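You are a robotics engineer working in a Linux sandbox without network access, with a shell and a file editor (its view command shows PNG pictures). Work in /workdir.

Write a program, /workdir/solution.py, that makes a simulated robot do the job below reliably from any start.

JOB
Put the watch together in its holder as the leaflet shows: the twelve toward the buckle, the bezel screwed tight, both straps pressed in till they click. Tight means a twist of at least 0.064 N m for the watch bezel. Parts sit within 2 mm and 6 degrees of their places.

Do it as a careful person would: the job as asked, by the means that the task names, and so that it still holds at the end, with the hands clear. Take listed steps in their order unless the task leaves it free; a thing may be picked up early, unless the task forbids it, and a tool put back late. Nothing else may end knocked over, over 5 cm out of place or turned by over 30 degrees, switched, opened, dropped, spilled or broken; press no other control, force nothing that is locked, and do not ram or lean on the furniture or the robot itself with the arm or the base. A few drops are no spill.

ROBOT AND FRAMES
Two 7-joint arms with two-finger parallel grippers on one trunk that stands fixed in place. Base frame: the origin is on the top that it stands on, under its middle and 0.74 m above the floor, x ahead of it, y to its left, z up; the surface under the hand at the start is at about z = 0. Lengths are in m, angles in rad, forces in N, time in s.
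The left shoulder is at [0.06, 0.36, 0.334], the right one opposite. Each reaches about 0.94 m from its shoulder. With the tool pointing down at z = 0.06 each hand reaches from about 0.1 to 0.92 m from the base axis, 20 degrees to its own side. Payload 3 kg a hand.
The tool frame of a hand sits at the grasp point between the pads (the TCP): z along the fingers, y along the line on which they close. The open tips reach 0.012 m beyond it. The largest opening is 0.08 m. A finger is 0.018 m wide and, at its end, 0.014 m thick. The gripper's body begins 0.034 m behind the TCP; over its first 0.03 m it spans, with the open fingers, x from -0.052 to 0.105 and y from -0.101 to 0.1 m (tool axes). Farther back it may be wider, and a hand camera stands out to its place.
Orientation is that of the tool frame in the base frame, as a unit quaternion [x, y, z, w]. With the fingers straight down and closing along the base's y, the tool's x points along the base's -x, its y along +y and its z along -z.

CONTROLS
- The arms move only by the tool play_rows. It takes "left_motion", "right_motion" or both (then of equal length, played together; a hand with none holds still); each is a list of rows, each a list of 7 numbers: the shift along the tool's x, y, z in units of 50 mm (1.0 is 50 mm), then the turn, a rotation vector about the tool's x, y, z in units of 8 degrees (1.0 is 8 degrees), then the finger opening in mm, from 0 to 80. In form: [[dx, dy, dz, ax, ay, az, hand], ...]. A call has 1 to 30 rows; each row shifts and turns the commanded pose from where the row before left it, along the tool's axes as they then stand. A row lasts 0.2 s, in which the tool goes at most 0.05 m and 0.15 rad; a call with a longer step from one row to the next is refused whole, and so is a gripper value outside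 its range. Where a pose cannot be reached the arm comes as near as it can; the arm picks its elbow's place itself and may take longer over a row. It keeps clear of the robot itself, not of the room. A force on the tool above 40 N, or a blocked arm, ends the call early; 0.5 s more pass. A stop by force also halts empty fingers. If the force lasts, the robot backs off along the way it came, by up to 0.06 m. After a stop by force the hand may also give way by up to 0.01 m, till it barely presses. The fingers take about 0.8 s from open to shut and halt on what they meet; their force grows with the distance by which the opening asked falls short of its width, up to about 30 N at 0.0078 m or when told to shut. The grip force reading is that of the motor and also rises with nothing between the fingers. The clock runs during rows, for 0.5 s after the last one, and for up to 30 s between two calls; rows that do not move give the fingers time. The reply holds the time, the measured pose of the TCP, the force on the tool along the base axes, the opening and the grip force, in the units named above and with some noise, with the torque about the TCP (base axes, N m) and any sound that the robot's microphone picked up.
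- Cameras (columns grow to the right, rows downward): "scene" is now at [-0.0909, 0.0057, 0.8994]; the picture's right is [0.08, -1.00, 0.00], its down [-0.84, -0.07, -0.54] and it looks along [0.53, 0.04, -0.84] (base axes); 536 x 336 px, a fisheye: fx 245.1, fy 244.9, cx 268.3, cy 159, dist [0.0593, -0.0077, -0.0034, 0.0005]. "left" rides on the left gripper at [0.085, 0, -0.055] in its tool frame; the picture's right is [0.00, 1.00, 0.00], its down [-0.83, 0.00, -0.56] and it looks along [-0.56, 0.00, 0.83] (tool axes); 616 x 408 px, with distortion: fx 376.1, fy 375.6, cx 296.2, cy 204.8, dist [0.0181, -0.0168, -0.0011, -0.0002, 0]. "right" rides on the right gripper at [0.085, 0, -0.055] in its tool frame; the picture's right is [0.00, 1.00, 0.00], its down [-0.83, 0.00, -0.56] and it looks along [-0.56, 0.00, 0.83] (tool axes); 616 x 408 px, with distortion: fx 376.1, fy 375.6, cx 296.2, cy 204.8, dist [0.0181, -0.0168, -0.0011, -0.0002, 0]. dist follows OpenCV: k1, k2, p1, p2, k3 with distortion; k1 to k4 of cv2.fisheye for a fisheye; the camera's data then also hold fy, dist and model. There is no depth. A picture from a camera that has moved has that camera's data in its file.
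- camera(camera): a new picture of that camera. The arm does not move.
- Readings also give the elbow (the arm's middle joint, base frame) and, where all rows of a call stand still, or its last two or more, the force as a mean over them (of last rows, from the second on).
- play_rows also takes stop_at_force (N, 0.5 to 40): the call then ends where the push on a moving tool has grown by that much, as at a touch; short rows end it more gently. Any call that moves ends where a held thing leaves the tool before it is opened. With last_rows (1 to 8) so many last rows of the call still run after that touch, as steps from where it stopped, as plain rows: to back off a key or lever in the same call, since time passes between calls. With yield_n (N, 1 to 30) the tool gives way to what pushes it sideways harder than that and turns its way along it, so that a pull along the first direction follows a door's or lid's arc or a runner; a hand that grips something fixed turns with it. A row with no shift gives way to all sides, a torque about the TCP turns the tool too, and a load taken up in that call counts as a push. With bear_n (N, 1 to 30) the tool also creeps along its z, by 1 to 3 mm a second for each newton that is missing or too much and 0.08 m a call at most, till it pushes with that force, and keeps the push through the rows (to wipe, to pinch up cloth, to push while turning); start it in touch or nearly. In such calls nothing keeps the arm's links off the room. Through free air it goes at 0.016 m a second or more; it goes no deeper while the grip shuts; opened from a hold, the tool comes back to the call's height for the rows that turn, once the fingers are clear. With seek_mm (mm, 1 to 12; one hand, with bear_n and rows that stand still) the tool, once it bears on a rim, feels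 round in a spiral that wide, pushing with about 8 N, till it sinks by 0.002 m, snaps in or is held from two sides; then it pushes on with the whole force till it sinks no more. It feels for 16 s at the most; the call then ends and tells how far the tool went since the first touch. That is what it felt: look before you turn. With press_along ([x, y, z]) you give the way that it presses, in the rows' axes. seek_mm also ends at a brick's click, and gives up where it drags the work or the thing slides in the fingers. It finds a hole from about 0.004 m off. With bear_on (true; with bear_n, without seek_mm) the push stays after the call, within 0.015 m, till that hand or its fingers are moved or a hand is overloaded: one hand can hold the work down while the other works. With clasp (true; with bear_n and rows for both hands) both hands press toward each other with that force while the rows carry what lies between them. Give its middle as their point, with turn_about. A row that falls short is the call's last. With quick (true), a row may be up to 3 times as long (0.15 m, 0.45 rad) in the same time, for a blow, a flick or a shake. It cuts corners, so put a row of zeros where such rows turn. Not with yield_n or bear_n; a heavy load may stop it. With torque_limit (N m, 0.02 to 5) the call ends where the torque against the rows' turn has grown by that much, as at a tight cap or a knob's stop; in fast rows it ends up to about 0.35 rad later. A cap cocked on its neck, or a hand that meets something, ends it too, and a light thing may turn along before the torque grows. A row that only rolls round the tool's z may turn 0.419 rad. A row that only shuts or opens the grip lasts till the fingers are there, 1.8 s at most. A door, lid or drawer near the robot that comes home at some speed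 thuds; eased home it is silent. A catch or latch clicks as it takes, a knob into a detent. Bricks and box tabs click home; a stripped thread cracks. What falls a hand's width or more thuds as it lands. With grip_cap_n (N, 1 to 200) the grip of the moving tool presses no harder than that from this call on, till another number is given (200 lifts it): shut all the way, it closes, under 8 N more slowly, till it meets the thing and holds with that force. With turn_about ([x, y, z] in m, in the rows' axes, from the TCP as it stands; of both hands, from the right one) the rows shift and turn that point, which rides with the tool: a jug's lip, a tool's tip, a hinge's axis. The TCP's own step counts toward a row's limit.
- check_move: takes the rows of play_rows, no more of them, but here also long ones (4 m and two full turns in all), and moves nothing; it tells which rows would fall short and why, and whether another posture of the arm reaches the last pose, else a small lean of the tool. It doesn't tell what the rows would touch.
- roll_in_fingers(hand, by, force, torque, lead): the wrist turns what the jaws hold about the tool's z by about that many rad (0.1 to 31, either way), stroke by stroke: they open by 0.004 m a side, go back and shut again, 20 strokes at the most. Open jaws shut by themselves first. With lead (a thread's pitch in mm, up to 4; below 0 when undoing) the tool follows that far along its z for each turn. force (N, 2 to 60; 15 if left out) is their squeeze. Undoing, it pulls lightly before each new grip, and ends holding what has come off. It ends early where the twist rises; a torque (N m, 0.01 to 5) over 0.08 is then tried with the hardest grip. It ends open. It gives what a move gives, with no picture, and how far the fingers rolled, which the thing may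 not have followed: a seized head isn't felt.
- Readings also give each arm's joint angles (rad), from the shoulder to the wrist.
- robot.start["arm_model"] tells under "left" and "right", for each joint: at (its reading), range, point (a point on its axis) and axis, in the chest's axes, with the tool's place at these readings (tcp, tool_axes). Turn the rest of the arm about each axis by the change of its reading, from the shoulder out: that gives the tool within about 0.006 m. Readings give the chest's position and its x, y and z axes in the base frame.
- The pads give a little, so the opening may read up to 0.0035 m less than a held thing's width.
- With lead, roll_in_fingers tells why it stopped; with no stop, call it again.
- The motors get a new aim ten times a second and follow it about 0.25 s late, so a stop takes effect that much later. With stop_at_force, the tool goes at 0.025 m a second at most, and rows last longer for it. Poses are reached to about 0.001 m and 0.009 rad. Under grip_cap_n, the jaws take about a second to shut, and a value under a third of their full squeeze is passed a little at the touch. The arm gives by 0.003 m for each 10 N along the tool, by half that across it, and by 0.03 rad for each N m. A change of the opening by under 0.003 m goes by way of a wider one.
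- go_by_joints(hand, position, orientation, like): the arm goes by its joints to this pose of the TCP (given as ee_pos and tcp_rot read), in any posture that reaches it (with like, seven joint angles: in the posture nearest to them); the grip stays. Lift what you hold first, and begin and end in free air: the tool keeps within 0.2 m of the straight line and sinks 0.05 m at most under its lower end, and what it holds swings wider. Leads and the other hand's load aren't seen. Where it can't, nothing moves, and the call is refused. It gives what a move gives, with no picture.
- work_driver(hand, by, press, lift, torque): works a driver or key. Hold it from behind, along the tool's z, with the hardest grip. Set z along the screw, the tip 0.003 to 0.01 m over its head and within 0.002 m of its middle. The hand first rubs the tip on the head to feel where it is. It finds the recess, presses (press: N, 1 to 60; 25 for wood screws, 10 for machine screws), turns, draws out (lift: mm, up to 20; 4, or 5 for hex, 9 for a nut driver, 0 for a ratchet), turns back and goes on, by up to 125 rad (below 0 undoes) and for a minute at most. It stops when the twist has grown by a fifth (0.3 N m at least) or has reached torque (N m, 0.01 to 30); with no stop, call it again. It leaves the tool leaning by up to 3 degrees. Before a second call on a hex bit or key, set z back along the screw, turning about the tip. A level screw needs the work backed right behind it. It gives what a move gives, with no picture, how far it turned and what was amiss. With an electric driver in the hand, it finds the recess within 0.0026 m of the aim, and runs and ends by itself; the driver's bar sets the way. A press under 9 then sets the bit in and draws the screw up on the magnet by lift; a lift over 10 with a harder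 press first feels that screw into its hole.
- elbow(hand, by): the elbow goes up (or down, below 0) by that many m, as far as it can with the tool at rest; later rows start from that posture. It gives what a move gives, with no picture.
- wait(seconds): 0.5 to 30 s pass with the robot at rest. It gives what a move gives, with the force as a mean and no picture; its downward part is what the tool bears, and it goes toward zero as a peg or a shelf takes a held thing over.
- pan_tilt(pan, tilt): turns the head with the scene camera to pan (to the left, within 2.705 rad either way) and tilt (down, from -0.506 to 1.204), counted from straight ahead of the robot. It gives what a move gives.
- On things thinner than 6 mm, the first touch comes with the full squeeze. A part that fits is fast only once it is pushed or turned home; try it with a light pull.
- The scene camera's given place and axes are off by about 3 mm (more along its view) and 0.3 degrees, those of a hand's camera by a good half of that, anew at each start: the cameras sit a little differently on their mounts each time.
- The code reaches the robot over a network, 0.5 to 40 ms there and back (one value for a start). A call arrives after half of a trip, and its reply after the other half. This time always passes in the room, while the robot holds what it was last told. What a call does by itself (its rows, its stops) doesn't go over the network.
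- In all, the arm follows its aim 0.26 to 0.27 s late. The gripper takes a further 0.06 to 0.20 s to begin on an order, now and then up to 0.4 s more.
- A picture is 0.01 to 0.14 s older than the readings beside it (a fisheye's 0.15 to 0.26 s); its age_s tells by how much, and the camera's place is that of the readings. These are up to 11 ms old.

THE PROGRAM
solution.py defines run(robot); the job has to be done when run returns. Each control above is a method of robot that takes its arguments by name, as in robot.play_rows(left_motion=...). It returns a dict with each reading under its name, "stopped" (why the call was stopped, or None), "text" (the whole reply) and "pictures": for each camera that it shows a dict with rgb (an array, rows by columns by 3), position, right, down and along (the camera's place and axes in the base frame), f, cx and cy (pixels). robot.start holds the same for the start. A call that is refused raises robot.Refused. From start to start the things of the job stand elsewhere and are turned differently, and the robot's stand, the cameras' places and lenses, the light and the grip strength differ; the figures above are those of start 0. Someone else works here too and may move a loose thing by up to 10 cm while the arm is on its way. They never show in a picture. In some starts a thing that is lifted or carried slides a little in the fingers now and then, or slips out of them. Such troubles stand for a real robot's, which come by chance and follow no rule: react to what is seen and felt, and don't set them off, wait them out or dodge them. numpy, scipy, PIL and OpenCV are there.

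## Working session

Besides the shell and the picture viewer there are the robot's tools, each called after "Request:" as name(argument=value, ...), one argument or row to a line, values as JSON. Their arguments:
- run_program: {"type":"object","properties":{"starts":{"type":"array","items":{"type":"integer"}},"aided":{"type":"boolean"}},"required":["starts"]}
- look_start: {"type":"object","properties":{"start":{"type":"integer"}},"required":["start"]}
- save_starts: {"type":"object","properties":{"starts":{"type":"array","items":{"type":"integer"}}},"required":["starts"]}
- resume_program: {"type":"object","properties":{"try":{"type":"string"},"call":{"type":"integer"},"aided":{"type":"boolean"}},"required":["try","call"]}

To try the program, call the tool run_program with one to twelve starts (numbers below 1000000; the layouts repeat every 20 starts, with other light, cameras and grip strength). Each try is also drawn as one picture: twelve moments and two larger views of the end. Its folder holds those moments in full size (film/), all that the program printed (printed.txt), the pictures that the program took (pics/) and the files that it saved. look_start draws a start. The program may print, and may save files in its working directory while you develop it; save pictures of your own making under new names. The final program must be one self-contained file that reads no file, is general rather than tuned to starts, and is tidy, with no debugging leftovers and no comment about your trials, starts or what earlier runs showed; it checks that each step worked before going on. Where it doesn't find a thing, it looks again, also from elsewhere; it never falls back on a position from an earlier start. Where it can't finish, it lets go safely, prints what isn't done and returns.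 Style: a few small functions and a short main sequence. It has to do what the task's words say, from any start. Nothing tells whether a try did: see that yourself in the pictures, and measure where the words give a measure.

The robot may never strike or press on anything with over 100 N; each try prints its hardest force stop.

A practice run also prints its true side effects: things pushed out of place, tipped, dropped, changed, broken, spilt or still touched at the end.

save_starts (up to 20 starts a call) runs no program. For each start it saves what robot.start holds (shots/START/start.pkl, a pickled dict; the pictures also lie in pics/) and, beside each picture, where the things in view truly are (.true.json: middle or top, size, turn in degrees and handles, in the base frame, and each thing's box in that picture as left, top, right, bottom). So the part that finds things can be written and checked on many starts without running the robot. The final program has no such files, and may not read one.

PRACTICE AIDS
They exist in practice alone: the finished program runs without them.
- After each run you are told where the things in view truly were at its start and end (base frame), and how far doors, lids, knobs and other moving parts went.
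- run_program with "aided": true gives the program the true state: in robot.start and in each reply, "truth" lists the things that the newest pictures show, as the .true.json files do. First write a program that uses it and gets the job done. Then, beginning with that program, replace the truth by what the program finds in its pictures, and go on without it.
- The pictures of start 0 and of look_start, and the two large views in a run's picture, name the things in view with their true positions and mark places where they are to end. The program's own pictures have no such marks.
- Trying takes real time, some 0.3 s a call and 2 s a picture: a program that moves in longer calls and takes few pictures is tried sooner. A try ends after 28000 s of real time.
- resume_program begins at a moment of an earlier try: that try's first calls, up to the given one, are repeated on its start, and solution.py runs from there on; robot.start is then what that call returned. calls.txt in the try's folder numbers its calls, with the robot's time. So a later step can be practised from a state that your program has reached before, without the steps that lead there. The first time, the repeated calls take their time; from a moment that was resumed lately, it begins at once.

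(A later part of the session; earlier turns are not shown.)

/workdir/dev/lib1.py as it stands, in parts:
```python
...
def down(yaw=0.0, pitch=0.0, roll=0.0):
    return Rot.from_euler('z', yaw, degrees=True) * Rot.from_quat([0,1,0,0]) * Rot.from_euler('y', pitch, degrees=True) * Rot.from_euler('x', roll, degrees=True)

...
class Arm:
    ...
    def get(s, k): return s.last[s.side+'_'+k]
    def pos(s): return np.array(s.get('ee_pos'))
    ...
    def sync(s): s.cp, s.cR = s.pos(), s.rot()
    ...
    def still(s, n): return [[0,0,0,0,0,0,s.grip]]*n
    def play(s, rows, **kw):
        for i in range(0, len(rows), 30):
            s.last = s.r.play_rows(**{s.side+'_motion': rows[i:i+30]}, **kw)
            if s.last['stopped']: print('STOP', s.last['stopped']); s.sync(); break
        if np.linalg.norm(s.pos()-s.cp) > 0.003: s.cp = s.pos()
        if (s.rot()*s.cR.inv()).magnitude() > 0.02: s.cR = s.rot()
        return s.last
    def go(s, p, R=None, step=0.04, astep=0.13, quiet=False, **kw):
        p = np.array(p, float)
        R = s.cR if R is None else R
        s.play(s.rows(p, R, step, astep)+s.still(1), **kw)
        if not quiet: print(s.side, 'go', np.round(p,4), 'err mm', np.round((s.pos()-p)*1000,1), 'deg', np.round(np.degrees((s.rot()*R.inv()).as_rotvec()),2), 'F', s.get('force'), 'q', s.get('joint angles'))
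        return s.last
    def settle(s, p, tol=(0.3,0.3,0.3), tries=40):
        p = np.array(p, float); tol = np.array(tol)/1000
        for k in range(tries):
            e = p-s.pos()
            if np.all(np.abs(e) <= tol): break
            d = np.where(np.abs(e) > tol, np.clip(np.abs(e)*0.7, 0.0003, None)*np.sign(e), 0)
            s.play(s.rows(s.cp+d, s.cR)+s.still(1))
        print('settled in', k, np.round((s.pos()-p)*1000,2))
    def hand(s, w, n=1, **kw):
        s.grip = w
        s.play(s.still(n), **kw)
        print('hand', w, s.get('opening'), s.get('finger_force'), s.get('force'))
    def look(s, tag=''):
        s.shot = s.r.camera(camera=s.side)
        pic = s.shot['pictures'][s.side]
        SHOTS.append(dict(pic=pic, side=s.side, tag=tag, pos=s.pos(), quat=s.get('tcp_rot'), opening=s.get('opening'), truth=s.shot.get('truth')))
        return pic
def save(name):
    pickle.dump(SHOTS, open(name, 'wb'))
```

View /workdir/pics/z.png

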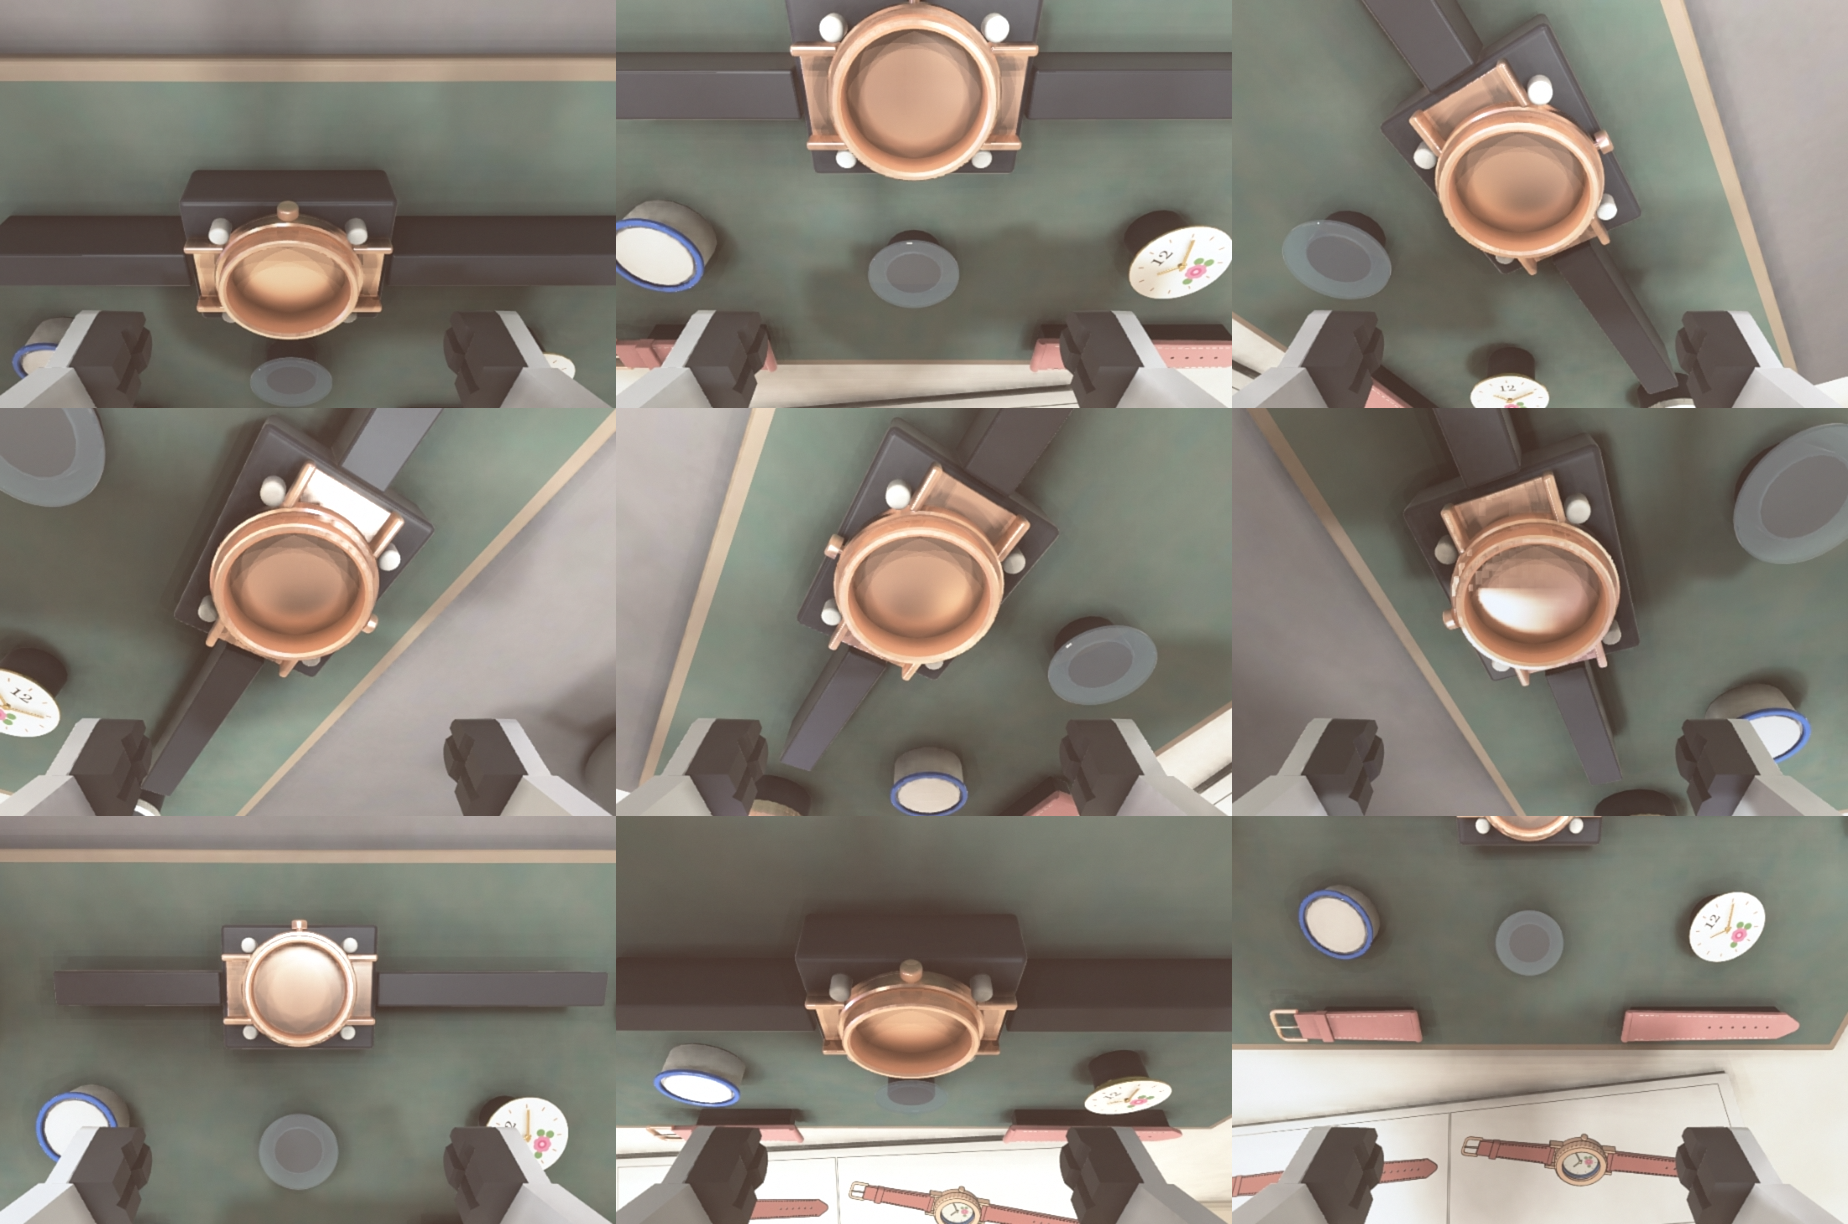

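View /workdir/pics/z2.png

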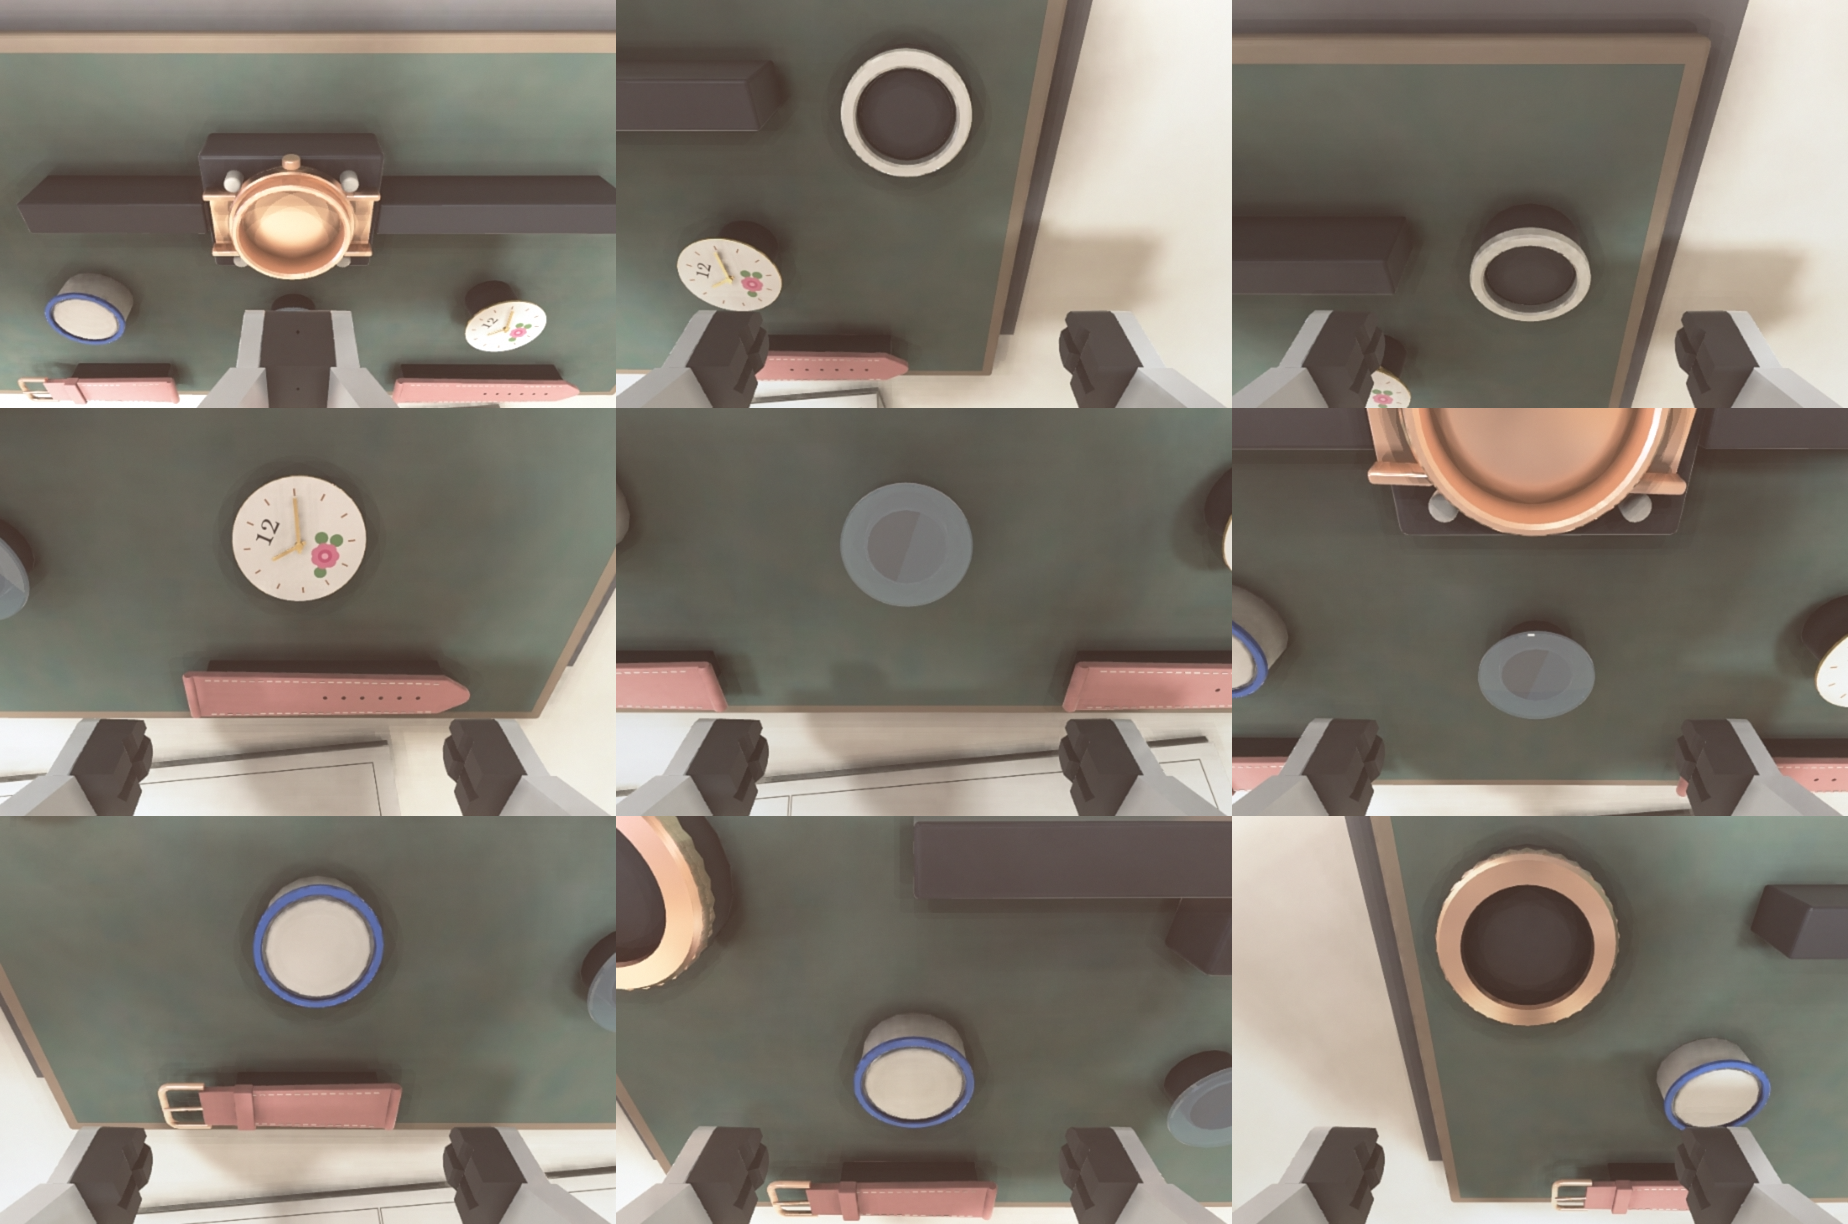

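```bash
cd /workdir; cat > dev/geo.py <<'EOF'
import numpy as np, cv2, pickle
from scipy.spatial.transform import Rotation as Rot
from scipy.optimize import least_squares
np.set_printoptions(suppress=True, linewidth=200, precision=4)

class View:
    def __init__(s, pic, fix=None):
        s.pic = pic; s.rgb = pic['rgb'].astype(np.float32)
        A = np.array([pic['right'], pic['down'], pic['along']], float).T
        U,_,Vt = np.linalg.svd(A); s.R0 = U@Vt
        s.p0 = np.array(pic['position'], float)
        s.set(np.zeros(6) if fix is None else fix)
    def set(s, fix):
        s.p = s.p0 + s.R0@fix[:3]; s.R = s.R0@Rot.from_rotvec(fix[3:6]).as_matrix(); return s
    def px(s, P):
        P = np.asarray(P, float); c = (P-s.p)@s.R
        x, y = c[...,0]/c[...,2], c[...,1]/c[...,2]
        k = s.pic['dist']; r2 = x*x+y*y
        if s.pic['model'] == 'fisheye':
            r = np.sqrt(r2)+1e-12; t = np.arctan2(np.hypot(c[...,0],c[...,1]), c[...,2])
            g = t*(1+k[0]*t**2+k[1]*t**4+k[2]*t**6+k[3]*t**8)/r
            xd, yd = x*g, y*g
        else:
            g = 1+k[0]*r2+k[1]*r2**2+k[4]*r2**3
            xd = x*g+2*k[2]*x*y+k[3]*(r2+2*x*x); yd = y*g+k[2]*(r2+2*y*y)+2*k[3]*x*y
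        return np.stack([s.pic['f']*xd+s.pic['cx'], s.pic['fy']*yd+s.pic['cy']], -1)
    def ray(s, uv):
        K = np.array([[s.pic['f'],0,s.pic['cx']],[0,s.pic['fy'],s.pic['cy']],[0,0,1]])
        uv = np.asarray(uv, float).reshape(-1,1,2)
        n = (cv2.fisheye.undistortPoints(uv, K, np.array(s.pic['dist'])) if s.pic['model']=='fisheye' else cv2.undistortPoints(uv, K, np.array(s.pic['dist']))).reshape(-1,2)
        return np.c_[n, np.ones(len(n))]@s.R.T
    def hit(s, uv, z):
        d = s.ray(uv); return s.p + d*((z-s.p[2])/d[:,2])[:,None]
    def sample(s, P):
        uv = s.px(P).astype(np.float32)
        return cv2.remap(s.rgb, uv[...,0], uv[...,1], cv2.INTER_CUBIC, borderValue=(np.nan,)*3)
    def top(s, c, half, res):
        hx, hy = (half, half) if np.isscalar(half) else half
        X, Y = np.meshgrid(c[0]-np.arange(-hx, hx+res/2, res), c[1]-np.arange(-hy, hy+res/2, res), indexing='ij')
        return s.sample(np.stack([X, Y, np.full_like(X, c[2])], -1))
def u8(a): return np.clip(np.nan_to_num(a),0,255).astype(np.uint8)
def show(tiles, cols, name='pics/z.png'):
    tiles = [u8(t) for t in tiles]
    while len(tiles)%cols: tiles.append(np.zeros_like(tiles[0]))
    cv2.imwrite(name, np.vstack([np.hstack(tiles[i:i+cols]) for i in range(0,len(tiles),cols)])[:,:,::-1])
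def ring(c, r, a):
    r = np.asarray(r)
    return np.stack(np.broadcast_arrays(c[0]+r*np.cos(a), c[1]+r*np.sin(a), c[2]), -1)
def edges(v, c, r, a, span, score, res=0.00005):
    d = np.arange(-span, span, res)
    prof = v.sample(ring(c, r+d[None,:], a[:,None]))
    s = score(prof)
    from scipy.ndimage import gaussian_filter1d
    g = gaussian_filter1d(np.nan_to_num(s), 3, axis=1, order=1)
    ok = ~np.isnan(s).any(1)
    k = g[:,3:-3].argmax(1)+3
    i = np.arange(len(a))
    y0,y1,y2 = g[i,k-1],g[i,k],g[i,k+1]
    sub = np.clip(0.5*(y0-y2)/(y0-2*y1+y2-1e-9),-1,1)
    rr = r+d[k]+sub*res
    ok &= (k>3)&(k<len(d)-4)
    return v.px(ring(c, rr, a))[ok], y1[ok], a[ok], rr[ok]
EOF
cat > dev/t1.py <<'EOF'
from geo import *
S=pickle.load(open('/workdir/runs/007_start0/cal0.pkl','rb'))
V=[View(s['pic']) for s in S]
# far-side silhouettes of discs: glass, dial, rim
objs={'dial':([0.303,0.1,0.028],0.018,[1,6,8,9,10,12,13], lambda p:-p.mean(-1)),
      'glass':([0.313,0.0,0.025],0.018,[1,2,4,6,8,14,15], lambda p:-(p[...,2])),
      'spacer':([0.243,0.165,0.0275],0.018,[10,11], lambda p:-p.mean(-1)),
      'rim':([0.303,-0.1,0.025],0.018,[4,8,9,16,17], lambda p:-(p[...,2]-p[...,0]))}
names=list(objs)
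x=np.r_[np.zeros(6), np.concatenate([[*objs[n][0],objs[n][1]] for n in names])]
for span in (0.004,0.002,0.001,0.001):
    obs=[]
    for j,n in enumerate(names):
        c=x[6+4*j:9+4*j]; r=x[9+4*j]
        for i in objs[n][2]:
            v=V[i].set(x[:6])
            d=c-v.p; a0=np.arctan2(d[1],d[0])
            a=a0+np.radians(np.arange(-95,96,4))
            uv,g,_,_=edges(v,c,r,a,span,objs[n][3])
            m=(g>0.4*np.median(g))&((uv[:,1]<305)|((uv[:,0]>160)&(uv[:,0]<440)&(i!=9))|(uv[:,0]<60)|(uv[:,0]>540)|((i==9)&(abs(uv[:,0]-300)>80)))
            obs.append((j,i,uv[m]))
    def res(x, split=False):
        out=[]
        for j,i,uv in obs:
            c=x[6+4*j:9+4*j]; r=x[9+4*j]
            P=V[i].set(x[:6]).hit(uv,c[2])
            out.append((np.hypot(*(P-c)[:,:2].T)-r)*1000/0.05)
        if split: return out
        return np.r_[np.concatenate(out), x[:3]/0.002, x[3:6]/0.003]
    x=least_squares(res,x,loss='soft_l1',x_scale=0.001).x
print(x[:3]*1000,np.degrees(x[3:6])); print(names); print(x[6:].reshape(-1,4)*1000)
for (j,i,uv),r in zip(obs,res(x,True)): print(names[j],i,len(r),np.round([np.median(r)*.05,np.std(r)*.05],3))
np.save('/workdir/dev/fix0R.npy',x[:6])
for v in V: v.set(x[:6])
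R=Rot.from_quat(S[0]['quat']); print('true cam in tool', R.inv().apply(V[0].p-S[0]['pos'])*1000, R.inv().apply(V[0].R[:,2]))
show([V[i].top([0.236,0,0.041],0.032,0.0001) for i in (0,1,6,2,3,7)],3,'/workdir/pics/z.png')
EOF
cd dev; python3 t1.py
```

```text
[ 0.4228 -0.1588  3.4461] [-0.0449 -0.129  -0.1093]
['dial', 'glass', 'spacer', 'rim']
[[302.4317 100.2419  27.4825  18.2719]
 [312.4288   0.2482  23.9299  18.0955]
 [242.1489 165.0783  26.3687  18.0758]
 [302.7826 -99.7214  23.9241  18.1078]]
dial 1 35 [-0.112  0.087]
dial 6 29 [0.221 0.086]
dial 8 48 [-0.024  0.087]
dial 9 48 [0.057 0.182]
dial 10 31 [-0.068  0.119]
dial 12 48 [0.021 0.085]
dial 13 48 [0.021 0.065]
glass 1 48 [0.007 0.109]
glass 2 48 [-0.02   0.103]
glass 4 48 [-0.028  0.075]
glass 6 48 [0.005 0.127]
glass 8 48 [-0.027  0.13 ]
glass 14 48 [-0.02   0.065]
glass 15 48 [0.131 0.085]
spacer 10 48 [-0.005  0.087]
spacer 11 48 [-0.001  0.086]
rim 4 29 [-0.033  0.175]
rim 8 48 [-0.044  0.196]
rim 9 48 [0.15  0.247]
rim 16 48 [0.07  0.075]
rim 17 48 [-0.096  0.126]
true cam in tool [ 83.5947   0.129  -51.7613] [-0.5627 -0.0005  0.8267]
```

View /workdir/pics/z.png

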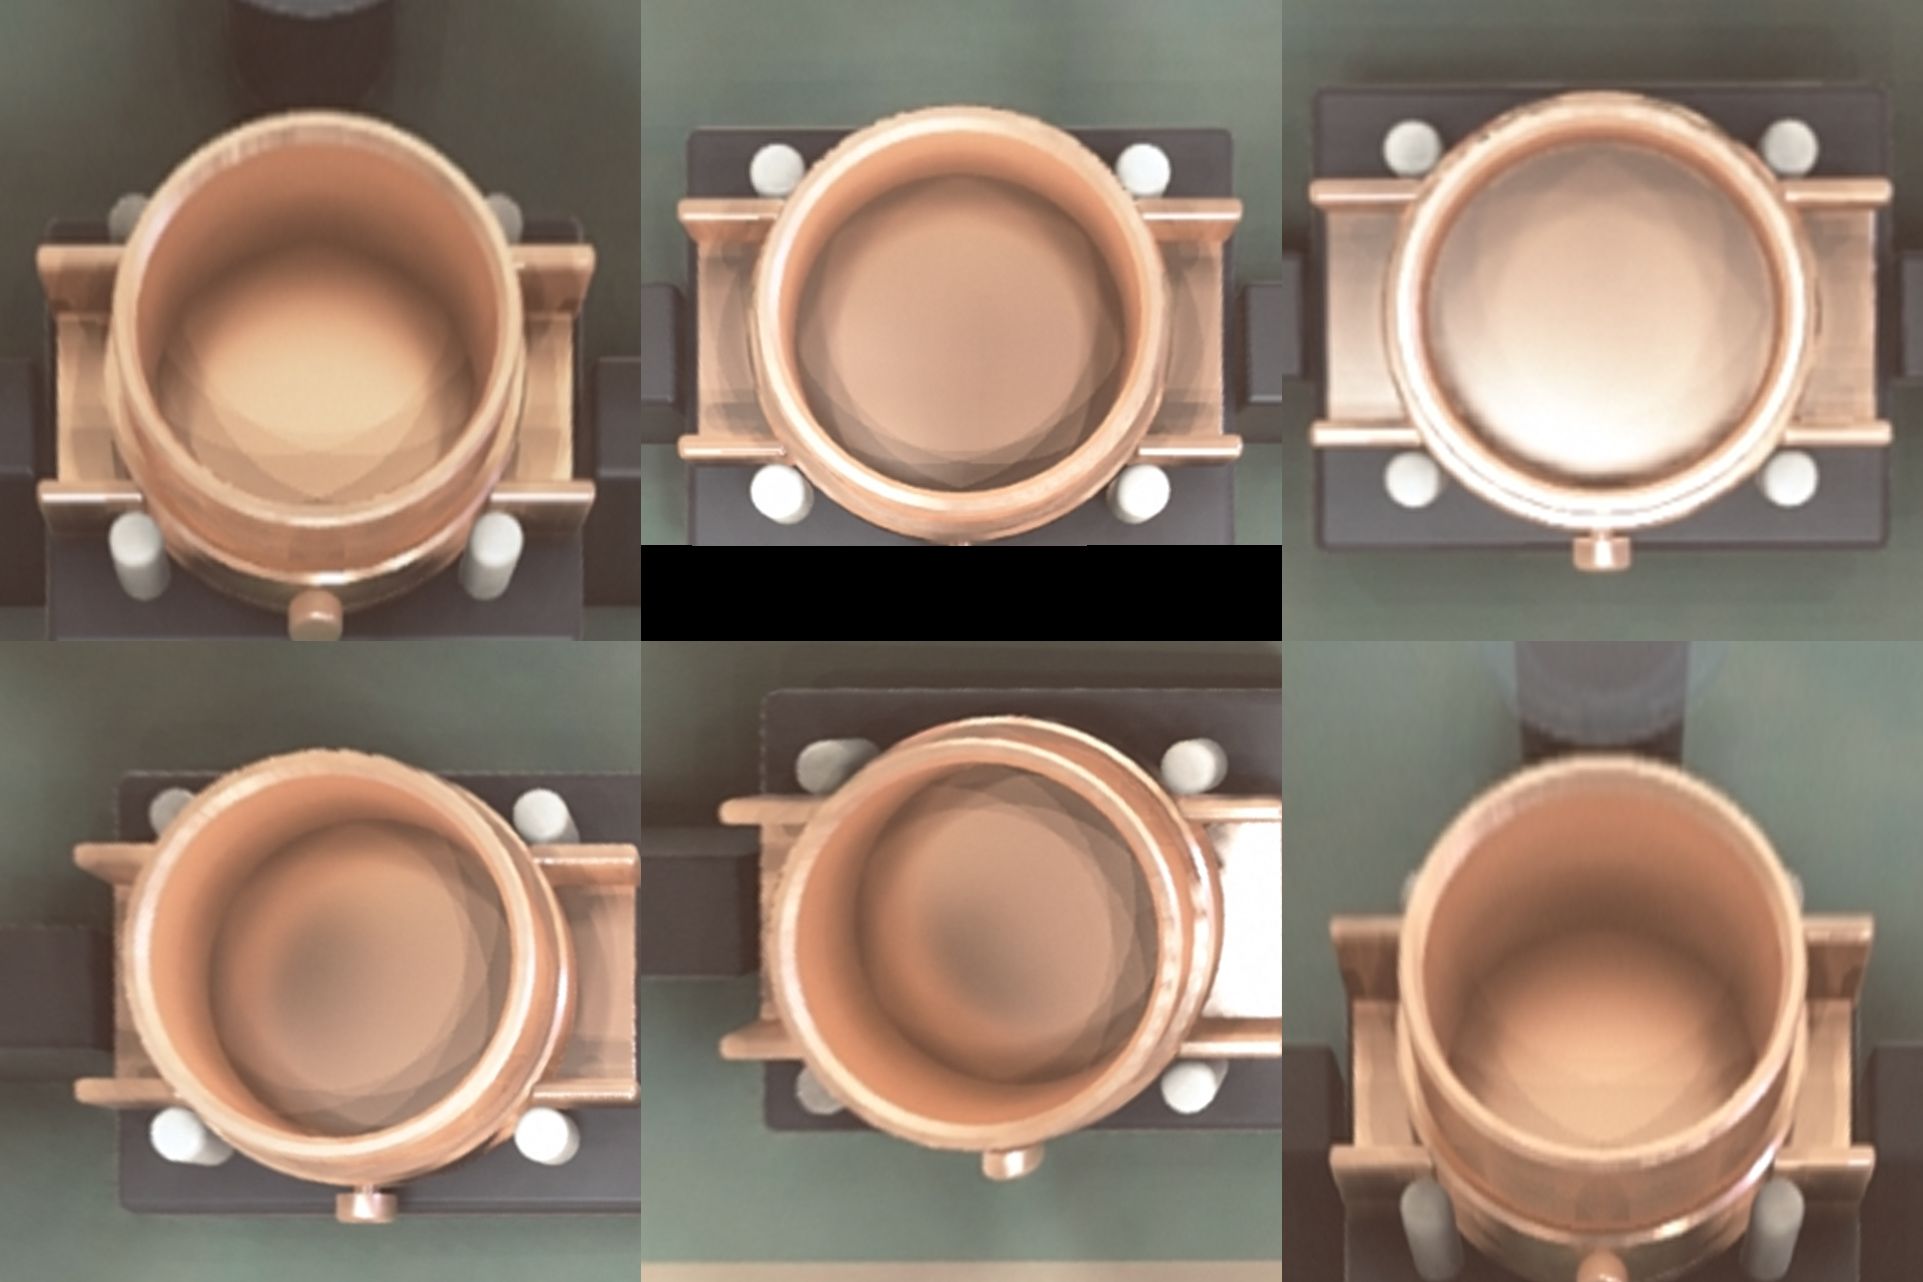

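```bash
cd /workdir; cat >> dev/lib1.py <<'EOF'

def truth(A, *keys):
    t = A.shot['truth']
    print('   TRUTH', [(x['name'], x['centre'], x.get('yaw'), x.get('tilt'), x.get('foot_top_z')) for x in t if any(k in x['name'] for k in keys)])
def joints_to(A, p, yaw):
    sg = 1 if A.side == 'right' else -1
    az = np.arctan2(p[1]+sg*0.36, p[0]-0.06)
    like = [sg*az, 0.2, 0, 2.4, 0, 0.6, sg*(az-np.radians(yaw))]
    A.last = A.r.go_by_joints(hand=A.side, position=[float(v) for v in p], orientation=[float(v) for v in down(yaw).as_quat()], like=[float(v) for v in like])
    A.sync(); print('joints', A.last['stopped'], A.pos(), A.get('joint angles'))
EOF
cat dev/lib1.py > solution.py; cat >> solution.py <<'EOF'

def run(robot):
    L = Arm(robot, 'left'); A = Arm(robot, 'right')
    mv = [t for t in robot.start['truth'] if 'movement' in t['name'] and 'spacer' not in t['name']][0]['centre']
    B = np.array([mv[0]-0.0155, mv[1]-0.1, 0])
    C = B+[-0.05,0,0]
    L.go([L.pos()[0], L.pos()[1], 0.38], down(0)); L.go([0.42, 0.55, 0.38])
    A.go([A.pos()[0], A.pos()[1], 0.36], down(0)); A.go([0.33, A.pos()[1], 0.36])
    joints_to(A, C+[0,0,0.15], 60)
    TIP = 0.012
    for name, dx, dy, ztip, yaw0, zrel in (('spacer',-0.045,0.165,0.025,60,0.0415), ('watch movement',0.015,0.1,0.025,35,0.0415), ('rim',0.015,-0.1,0.0228,60,0.0415), ('glass',0.025,0,0.0228,60,0.0415)):
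        print('=====', name)
        P = B+[dx,dy,0]
        A.grip = 50
        A.go(P+[0,0,0.065], down(yaw0)); A.go(P+[0,0,ztip+TIP], step=0.01); A.settle(P+[0,0,ztip+TIP], (0.5,0.5,0.25))
        A.look(name+' pre')
        A.hand(0, 1, grip_cap_n=10); A.play(A.still(3)); print(A.get('opening'), A.get('finger_force'))
        off = A.pos()-P; off[2] = 0
        offx = down(yaw0).inv().apply(off)[0]
        A.look(name+' grip')
        A.go(P+[0,0,0.07], step=0.01); print(A.get('opening'), A.get('finger_force'))
        A.go(C+[0,0,0.07], down(60), step=0.02); A.look(name+' above'); truth(A, name, 'case')
        T = C+down(60).apply([offx,0,0])+[0,0,zrel+TIP]
        A.go(T+[0,0,0.005], step=0.005); A.settle(T+[0,0,0.005], (0.5,0.5,1))
        A.go(T, step=0.002); A.settle(T, (0.25,0.25,0.4))
        A.look(name+' low'); truth(A, name, 'case'); print(A.get('force'))
        A.hand(44, 1); print(A.last['text'].split('head pan')[1])
        A.go(T+[0,0,0.02], step=0.01); A.go(C+down(60).apply([-0.05,0,-0.08]), step=0.02); A.look(name+' done'); truth(A, name, 'case')
    save('asm.pkl')
EOF
```

```text
(no output)
```

Request:
run_program(
  starts=[8],
  aided=true,
)

```text
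start 8: the program ran to its end; ended at 202 s after 213 calls; force stops 0; side effects: none; picture: runs/008_start8/film.png
truly, at the start (base frame, m): watch movement middle [0.303, 0.2, 0.026], turned -115.0 degrees; watch bezel middle [0.243, -0.068, 0.027], turned -90.0 degrees; buckle strap middle [0.367, -0.013, 0.024], turned -90.0 degrees; long watch strap middle [0.367, 0.211, 0.023], turned -90.0 degrees; watch leaflet middle [0.552, 0.184, 0.133], turned -89.0 degrees
truly, at the end (base frame, m): movement spacer ring middle [0.243, 0.265, 0.025], turned -90.0 degrees; watch movement middle [0.239, 0.099, 0.034], turned -92.0 degrees; dial rim middle [0.239, 0.099, 0.038], turned -89.0 degrees; watch glass middle [0.238, 0.099, 0.04], turned -89.0 degrees; watch bezel middle [0.243, -0.068, 0.027], turned -90.0 degrees; long watch strap middle [0.367, 0.211, 0.023], turned -90.0 degrees; open watch case middle [0.236, 0.1, 0.035], turned -90.0 degrees; watch board middle [0.288, 0.1, 0.018], turned -90.0 degrees; watch leaflet middle [0.552, 0.184, 0.133], turned -89.0 degrees
048]), ('open watch case', [0.236, 0.099, 0.035], -90.0, 0, [0.029, 0.041])]
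[-0.6, 0.8, 2.0]
hand 44 0.0439 0.0 [-1.2, 0.6, 5.6]
, tilt: [0.661, 0.892]
right go [0.2374 0.0998 0.0735] err mm [ 0.4 -0.  -0.9] deg [ 0.31 -0.08  0.  ] F [-0.5, -0.4, -0.3] q [-0.201, 1.358, 1.374, 2.292, -1.539, 1.279, 1.019]
right go [0.2625 0.1433 0.08  ] err mm [ 0.  -0.6 -1.2] deg [ 0.31 -0.08  0.  ] F [-1.2, 0.2, 0.2] q [-0.101, 1.374, 1.379, 2.129, -1.504, 1.302, 0.955]
   TRUTH [('dial rim', [0.239, 0.099, 0.038], -89.0, 0, [0.037, 0.039]), ('open watch case', [0.236, 0.099, 0.035], -90.0, 0, [0.029, 0.041])]
===== glass
right go [0.3125 0.1    0.065 ] err mm [ 1.4 -1.9 -1.4] deg [0.36 0.07 0.  ] F [0.7, -0.2, 0.3] q [-0.255, 1.37, 1.347, 2.183, -1.532, 1.269, 0.853]
right go [0.3125 0.1    0.0348] err mm [ 0.3 -0.8 -2.2] deg [ 0.31 -0.08  0.  ] F [-0.4, 0.0, -0.2] q [-0.225, 1.389, 1.281, 2.161, -1.58, 1.225, 0.864]
settled in 15 [ 0.1  0.1 -0.1]
hand 0 0.0354 10.7 [0.1, 0.8, -0.1]
0.0354 10.0
right go [0.3125 0.1    0.07  ] err mm [-0.4 -1.2 -1.4] deg [ 0.31 -0.08  0.  ] F [-0.3, -0.3, -0.4] q [-0.257, 1.367, 1.36, 2.187, -1.525, 1.278, 0.857]
0.0354 10.4
right go [0.2375 0.1    0.07  ] err mm [-0.1 -1.2 -1.2] deg [ 0.14  0.21 -0.16] F [0.6, 0.3, -0.2] q [-0.197, 1.353, 1.363, 2.29, -1.536, 1.271, 1.019]
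   TRUTH [('watch glass', [0.238, 0.099, 0.059], -90.0, 1, [0.057, 0.061]), ('open watch case', [0.236, 0.099, 0.035], -90.0, 0, [0.029, 0.041])]
right go [0.2375 0.1    0.0585] err mm [ 0.7 -0.2 -1.1] deg [ 0.08  0.31 -0.16] F [0.3, -0.7, -0.3] q [-0.185, 1.358, 1.337, 2.278, -1.553, 1.253, 1.019]
settled in 3 [-0.32  0.16  0.4 ]
right go [0.2375 0.1    0.0535] err mm [ 0.2  0.2 -0.4] deg [ 0.14  0.21 -0.16] F [0.6, -0.9, 3.0] q [-0.18, 1.368, 1.33, 2.276, -1.567, 1.257, 1.025]
settled in 9 [ 0.18  0.16 -0.1 ]
   TRUTH [('watch glass', [0.238, 0.1, 0.043], -90.0, 1, [0.042, 0.045]), ('open watch case', [0.236, 0.099, 0.035], -90.0, 0, [0.029, 0.041])]
[0.3, 0.4, 0.6]
hand 44 0.0443 0.1 [0.2, -0.5, -0.1]
, tilt: [0.661, 0.892]
right go [0.2375 0.1    0.0735] err mm [ 0.3 -1.4 -1.5] deg [-0.02  0.26 -0.16] F [0.1, 0.1, 0.1] q [-0.202, 1.358, 1.374, 2.292, -1.534, 1.279, 1.018]
right go [0.2625 0.1433 0.08  ] err mm [ 0.6 -0.4 -0.7] deg [-0.02  0.26  0.  ] F [0.5, 0.1, -0.1] q [-0.099, 1.375, 1.381, 2.126, -1.496, 1.306, 0.951]
   TRUTH [('watch glass', [0.238, 0.099, 0.04], -89.0, 0, [0.039, 0.041]), ('open watch case', [0.236, 0.1, 0.035], -90.0, 0, [0.029, 0.041])]
```

```bash
cd /workdir; D=$(ls -d runs/* | tail -1); echo $D; cut -c1-260 $D/printed.txt
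```

```text
runs/008_start8
left go [0.4474 0.5013 0.38  ] err mm [ 0.6 -0.1  0.7] deg [0. 0. 0.] F [0.7, 0.3, 0.4] q [-0.326, -0.447, -0.021, 2.402, -0.01, 1.187, -0.342]
left go [0.42 0.55 0.38] err mm [ 0.  -0.4 -0.2] deg [0. 0. 0.] F [0.0, 0.5, 0.5] q [-0.37, -0.468, -0.101, 2.417, -0.049, 1.19, -0.443]
right go [0.6049 0.0061 0.36  ] err mm [ 0.2 -0.5 -0.7] deg [0. 0. 0.] F [0.2, -0.2, 0.9] q [0.515, 0.321, 0.089, 1.567, -0.03, 1.253, 0.609]
right go [0.33   0.0056 0.36  ] err mm [-2.1 -1.4  0. ] deg [ 0.   -0.11  0.  ] F [0.1, 0.3, -0.5] q [0.66, -0.321, 0.257, 2.33, 0.087, 1.122, 0.866]
joints None [0.2379 0.0999 0.15  ] [1.157, 0.147, 0.044, 2.421, -0.017, 0.578, 0.164]
===== spacer
right go [0.2425 0.265  0.065 ] err mm [ 1.1 -0.3 -1. ] deg [ 0.2   0.11 -0.25] F [-0.3, -1.0, 0.5] q [1.244, 0.688, 0.044, 1.803, -0.04, 0.649, 0.267]
right go [0.2425 0.265  0.037 ] err mm [ 1.1 -0.4 26. ] deg [ 0.26  0.02 -0.25] F [0.3, -0.4, -0.3] q [1.244, 0.689, 0.042, 1.805, -0.04, 0.646, 0.267]
settled in 39 [1.7 0.2 7. ]
hand 0 0.0 5.1 [-0.5, 0.2, -0.4]
0.0 4.8
right go [0.2425 0.265  0.07  ] err mm [  1.6   0.4 -25.3] deg [ 0.26  0.02 -0.25] F [0.3, 0.3, 0.7] q [0.25, 1.702, 1.492, 1.691, -1.71, 1.504, 0.908]
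0.0 5.1
right go [0.2375 0.1    0.07  ] err mm [-0.4 -1.4 -1.2] deg [ 0.26  0.02 -0.25] F [0.5, 0.4, -0.7] q [-0.201, 1.363, 1.367, 2.293, -1.548, 1.276, 1.026]
   TRUTH [('open watch case', [0.236, 0.1, 0.035], -90.0, 0, [0.029, 0.041])]
right go [0.238  0.1008 0.0585] err mm [-1.  -0.3 -1.3] deg [ 0.26  0.02 -0.25] F [0.4, -0.1, -0.9] q [-0.185, 1.37, 1.34, 2.279, -1.566, 1.26, 1.028]
settled in 8 [ 0.44  0.   -0.5 ]
right go [0.238  0.1008 0.0535] err mm [-0.4 -0.5 -0.8] deg [ 0.26  0.02 -0.25] F [0.1, 0.4, 1.0] q [-0.182, 1.37, 1.328, 2.278, -1.573, 1.251, 1.028]
settled in 10 [-0.06 -0.2  -0.3 ]
   TRUTH [('open watch case', [0.236, 0.1, 0.035], -90.0, 0, [0.029, 0.041])]
[0.2, -0.2, 0.2]
hand 44 0.0441 0.1 [-0.6, -0.8, -0.3]
, tilt: [0.661, 0.892]
right go [0.238  0.1008 0.0735] err mm [-0.1 -0.6 -1.7] deg [ 0.26  0.02 -0.25] F [1.2, -0.2, -0.9] q [-0.199, 1.36, 1.372, 2.29, -1.539, 1.279, 1.023]
right go [0.2625 0.1433 0.08  ] err mm [ 0.3  0.5 -0.8] deg [ 0.2   0.11 -0.25] F [0.0, 0.0, 0.0] q [-0.098, 1.379, 1.382, 2.124, -1.503, 1.307, 0.956]
   TRUTH [('movement spacer ring', [0.243, 0.265, 0.025], -90.0, 0, [0.023, 0.028]), ('open watch case', [0.236, 0.1, 0.035], -90.0, 0, [0.029, 0.041])]
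===== watch movement
right go [0.3025 0.2    0.065 ] err mm [-0.8 -0.2 -0.8] deg [ 0.14 -0.07 -0.45] F [-0.7, 0.6, -0.2] q [0.054, 1.41, 1.339, 1.871, -1.484, 1.3, 1.292]
right go [0.3025 0.2    0.037 ] err mm [ 0.3 -0.4 -0.8] deg [ 0.14 -0.07 -0.31] F [-0.7, 0.5, -0.7] q [0.065, 1.445, 1.299, 1.855, -1.524, 1.272, 1.292]
settled in 33 [-0.3  0.3  0.1]
hand 0 0.0354 9.4 [1.3, -0.3, 0.5]
0.0354 9.3
right go [0.3025 0.2    0.07  ] err mm [ 0.2 -0.8 -0.9] deg [ 0.22  0.07 -0.31] F [-0.5, 0.4, -0.3] q [0.047, 1.403, 1.344, 1.876, -1.477, 1.304, 1.288]
0.0354 9.6
right go [0.2375 0.1    0.07  ] err mm [-0.5  0.3 -0.5] deg [0.45 0.13 0.  ] F [0.8, -0.2, 0.1] q [-0.195, 1.358, 1.367, 2.29, -1.545, 1.271, 1.021]
   TRUTH [('watch movement', [0.237, 0.101, 0.058], -90.0, 0, [0.055, 0.061]), ('open watch case', [0.236, 0.1, 0.035], -90.0, 0, [0.029, 0.041])]
right go [0.2375 0.0999 0.0585] err mm [-0.4 -0.  -1. ] deg [ 0.45  0.13 -0.1 ] F [-0.6, 0.0, -0.5] q [-0.188, 1.363, 1.339, 2.283, -1.564, 1.253, 1.025]
settled in 1 [ 0.04 -0.04  0.1 ]
right go [0.2375 0.0999 0.0535] err mm [ 0.  -0.1 -0.3] deg [ 0.36  0.07 -0.1 ] F [-0.2, 0.4, 2.8] q [-0.183, 1.365, 1.328, 2.281, -1.571, 1.248, 1.026]
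settled in 0 [ 0.04 -0.14 -0.3 ]
   TRUTH [('watch movement', [0.238, 0.1, 0.042], -90.0, 0, [0.039, 0.045]), ('open watch case', [0.236, 0.1, 0.035], -90.0, 0, [0.029, 0.041])]
[-0.2, 0.4, 2.8]
hand 44 0.0442 0.0 [-0.8, 0.1, -0.9]
, tilt: [0.661, 0.892]
right go [0.2375 0.0999 0.0735] err mm [-0.1 -0.1 -1. ] deg [ 0.36  0.07 -0.1 ] F [-0.8, -1.1, 0.1] q [-0.201, 1.356, 1.374, 2.292, -1.538, 1.276, 1.021]
right go [0.2625 0.1433 0.08  ] err mm [ 1.3  0.7 -0.6] deg [ 0.36  0.07 -0.1 ] F [0.1, 0.0, 0.1] q [-0.099, 1.375, 1.381, 2.124, -1.503, 1.304, 0.951]
   TRUTH [('watch movement', [0.239, 0.099, 0.034], -91.0, 0, [0.032, 0.037]), ('open watch case', [0.236, 0.1, 0.035], -90.0, 0, [0.029, 0.041])]
===== rim
right go [0.3025 0.     0.065 ] err mm [-2.   0.1 -1.1] deg [ 0.36  0.07 -0.1 ] F [0.0, 0.1, 0.2] q [-0.553, 1.314, 1.354, 2.477, -1.58, 1.23, 0.85]
right go [0.3025 0.     0.0348] err mm [-0.1 -0.3 -1.2] deg [ 0.36  0.07 -0.1 ] F [0.9, 0.1, 0.3] q [-0.52, 1.328, 1.272, 2.449, -1.642, 1.189, 0.86]
settled in 5 [-0.3 -0.1 -0.2]
hand 0 0.035 9.7 [0.1, 0.9, 0.0]
0.0351 9.9
right go [0.3025 0.     0.07  ] err mm [-0.4 -0.4 -1.8] deg [ 0.36  0.07 -0.1 ] F [1.1, 0.2, -0.4] q [-0.557, 1.302, 1.363, 2.477, -1.564, 1.227, 0.843]
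0.0351 9.8
right go [0.2375 0.1    0.07  ] err mm [ 0.7  0.2 -0.1] deg [ 0.36  0.07 -0.1 ] F [-0.4, -0.1, -0.2] q [-0.195, 1.351, 1.365, 2.288, -1.538, 1.269, 1.019]
   TRUTH [('dial rim', [0.238, 0.1, 0.061], -88.0, 6, [0.058, 0.065]), ('open watch case', [0.236, 0.1, 0.035], -90.0, 0, [0.029, 0.041])]
right go [0.2374 0.0998 0.0585] err mm [-0.4 -0.3 -1. ] deg [ 0.36  0.07 -0.1 ] F [0.4, -0.4, -0.2] q [-0.187, 1.358, 1.337, 2.285, -1.56, 1.25, 1.025]
settled in 1 [-0.31 -0.44 -0.9 ]
right go [0.2374 0.0998 0.0535] err mm [ 0.6  0.2 -0.3] deg [ 0.26  0.02 -0.1 ] F [1.1, -0.3, 2.3] q [-0.185, 1.372, 1.332, 2.279, -1.574, 1.257, 1.026]
settled in 19 [-0.01  0.06 -0.2 ]
   TRUTH [('dial rim', [0.237, 0.1, 0.045], -88.0, 6, [0.041, 0.048]), ('open watch case', [0.236, 0.099, 0.035], -90.0, 0, [0.029, 0.041])]
[-0.6, 0.8, 2.0]
hand 44 0.0439 0.0 [-1.2, 0.6, 5.6]
, tilt: [0.661, 0.892]
right go [0.2374 0.0998 0.0735] err mm [ 0.4 -0.  -0.9] deg [ 0.31 -0.08  0.  ] F [-0.5, -0.4, -0.3] q [-0.201, 1.358, 1.374, 2.292, -1.539, 1.279, 1.019]
right go [0.2625 0.1433 0.08  ] err mm [ 0.  -0.6 -1.2] deg [ 0.31 -0.08  0.  ] F [-1.2, 0.2, 0.2] q [-0.101, 1.374, 1.379, 2.129, -1.504, 1.302, 0.955]
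   TRUTH [('dial rim', [0.239, 0.099, 0.038], -89.0, 0, [0.037, 0.039]), ('open watch case', [0.236, 0.099, 0.035], -90.0, 0, [0.029, 0.041])]
===== glass
right go [0.3125 0.1    0.065 ] err mm [ 1.4 -1.9 -1.4] deg [0.36 0.07 0.  ] F [0.7, -0.2, 0.3] q [-0.255, 1.37, 1.347, 2.183, -1.532, 1.269, 0.853]
right go [0.3125 0.1    0.0348] err mm [ 0.3 -0.8 -2.2] deg [ 0.31 -0.08  0.  ] F [-0.4, 0.0, -0.2] q [-0.225, 1.389, 1.281, 2.161, -1.58, 1.225, 0.864]
settled in 15 [ 0.1  0.1 -0.1]
hand 0 0.0354 10.7 [0.1, 0.8, -0.1]
0.0354 10.0
right go [0.3125 0.1    0.07  ] err mm [-0.4 -1.2 -1.4] deg [ 0.31 -0.08  0.  ] F [-0.3, -0.3, -0.4] q [-0.257, 1.367, 1.36, 2.187, -1.525, 1.278, 0.857]
0.0354 10.4
right go [0.2375 0.1    0.07  ] err mm [-0.1 -1.2 -1.2] deg [ 0.14  0.21 -0.16] F [0.6, 0.3, -0.2] q [-0.197, 1.353, 1.363, 2.29, -1.536, 1.271, 1.019]
   TRUTH [('watch glass', [0.238, 0.099, 0.059], -90.0, 1, [0.057, 0.061]), ('open watch case', [0.236, 0.099, 0.035], -90.0, 0, [0.029, 0.041])]
right go [0.2375 0.1    0.0585] err mm [ 0.7 -0.2 -1.1] deg [ 0.08  0.31 -0.16] F [0.3, -0.7, -0.3] q [-0.185, 1.358, 1.337, 2.278, -1.553, 1.253, 1.019]
settled in 3 [-0.32  0.16  0.4 ]
right go [0.2375 0.1    0.0535] err mm [ 0.2  0.2 -0.4] deg [ 0.14  0.21 -0.16] F [0.6, -0.9, 3.0] q [-0.18, 1.368, 1.33, 2.276, -1.567, 1.257, 1.025]
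settled in 9 [ 0.18  0.16 -0.1 ]
   TRUTH [('watch glass', [0.238, 0.1, 0.043], -90.0, 1, [0.042, 0.045]), ('open watch case', [0.236, 0.099, 0.035], -90.0, 0, [0.029, 0.041])]
[0.3, 0.4, 0.6]
hand 44 0.0443 0.1 [0.2, -0.5, -0.1]
, tilt: [0.661, 0.892]
right go [0.2375 0.1    0.0735] err mm [ 0.3 -1.4 -1.5] deg [-0.02  0.26 -0.16] F [0.1, 0.1, 0.1] q [-0.202, 1.358, 1.374, 2.292, -1.534, 1.279, 1.018]
right go [0.2625 0.1433 0.08  ] err mm [ 0.6 -0.4 -0.7] deg [-0.02  0.26  0.  ] F [0.5, 0.1, -0.1] q [-0.099, 1.375, 1.381, 2.126, -1.496, 1.306, 0.951]
   TRUTH [('watch glass', [0.238, 0.099, 0.04], -89.0, 0, [0.039, 0.041]), ('open watch case', [0.236, 0.1, 0.035], -90.0, 0, [0.029, 0.041])]
```

```bash
cd /workdir/dev; python3 - <<'EOF'
from geo import *
S=pickle.load(open('/workdir/runs/008_start8/asm.pkl','rb'))
T=[]
for s in S[5:]:
    im=s['pic']['rgb']
    im=im[200:408,140:452] if 'done' not in s['tag'] else im[0:208,140:452]
    im=cv2.resize(im,None,fx=1.25,fy=1.25,interpolation=cv2.INTER_CUBIC); cv2.putText(im,s['tag'],(5,15),0,0.5,(255,255,0)); T.append(im)
show(T,5,'/workdir/pics/z.png')
EOF
```

```text
(no output)
```

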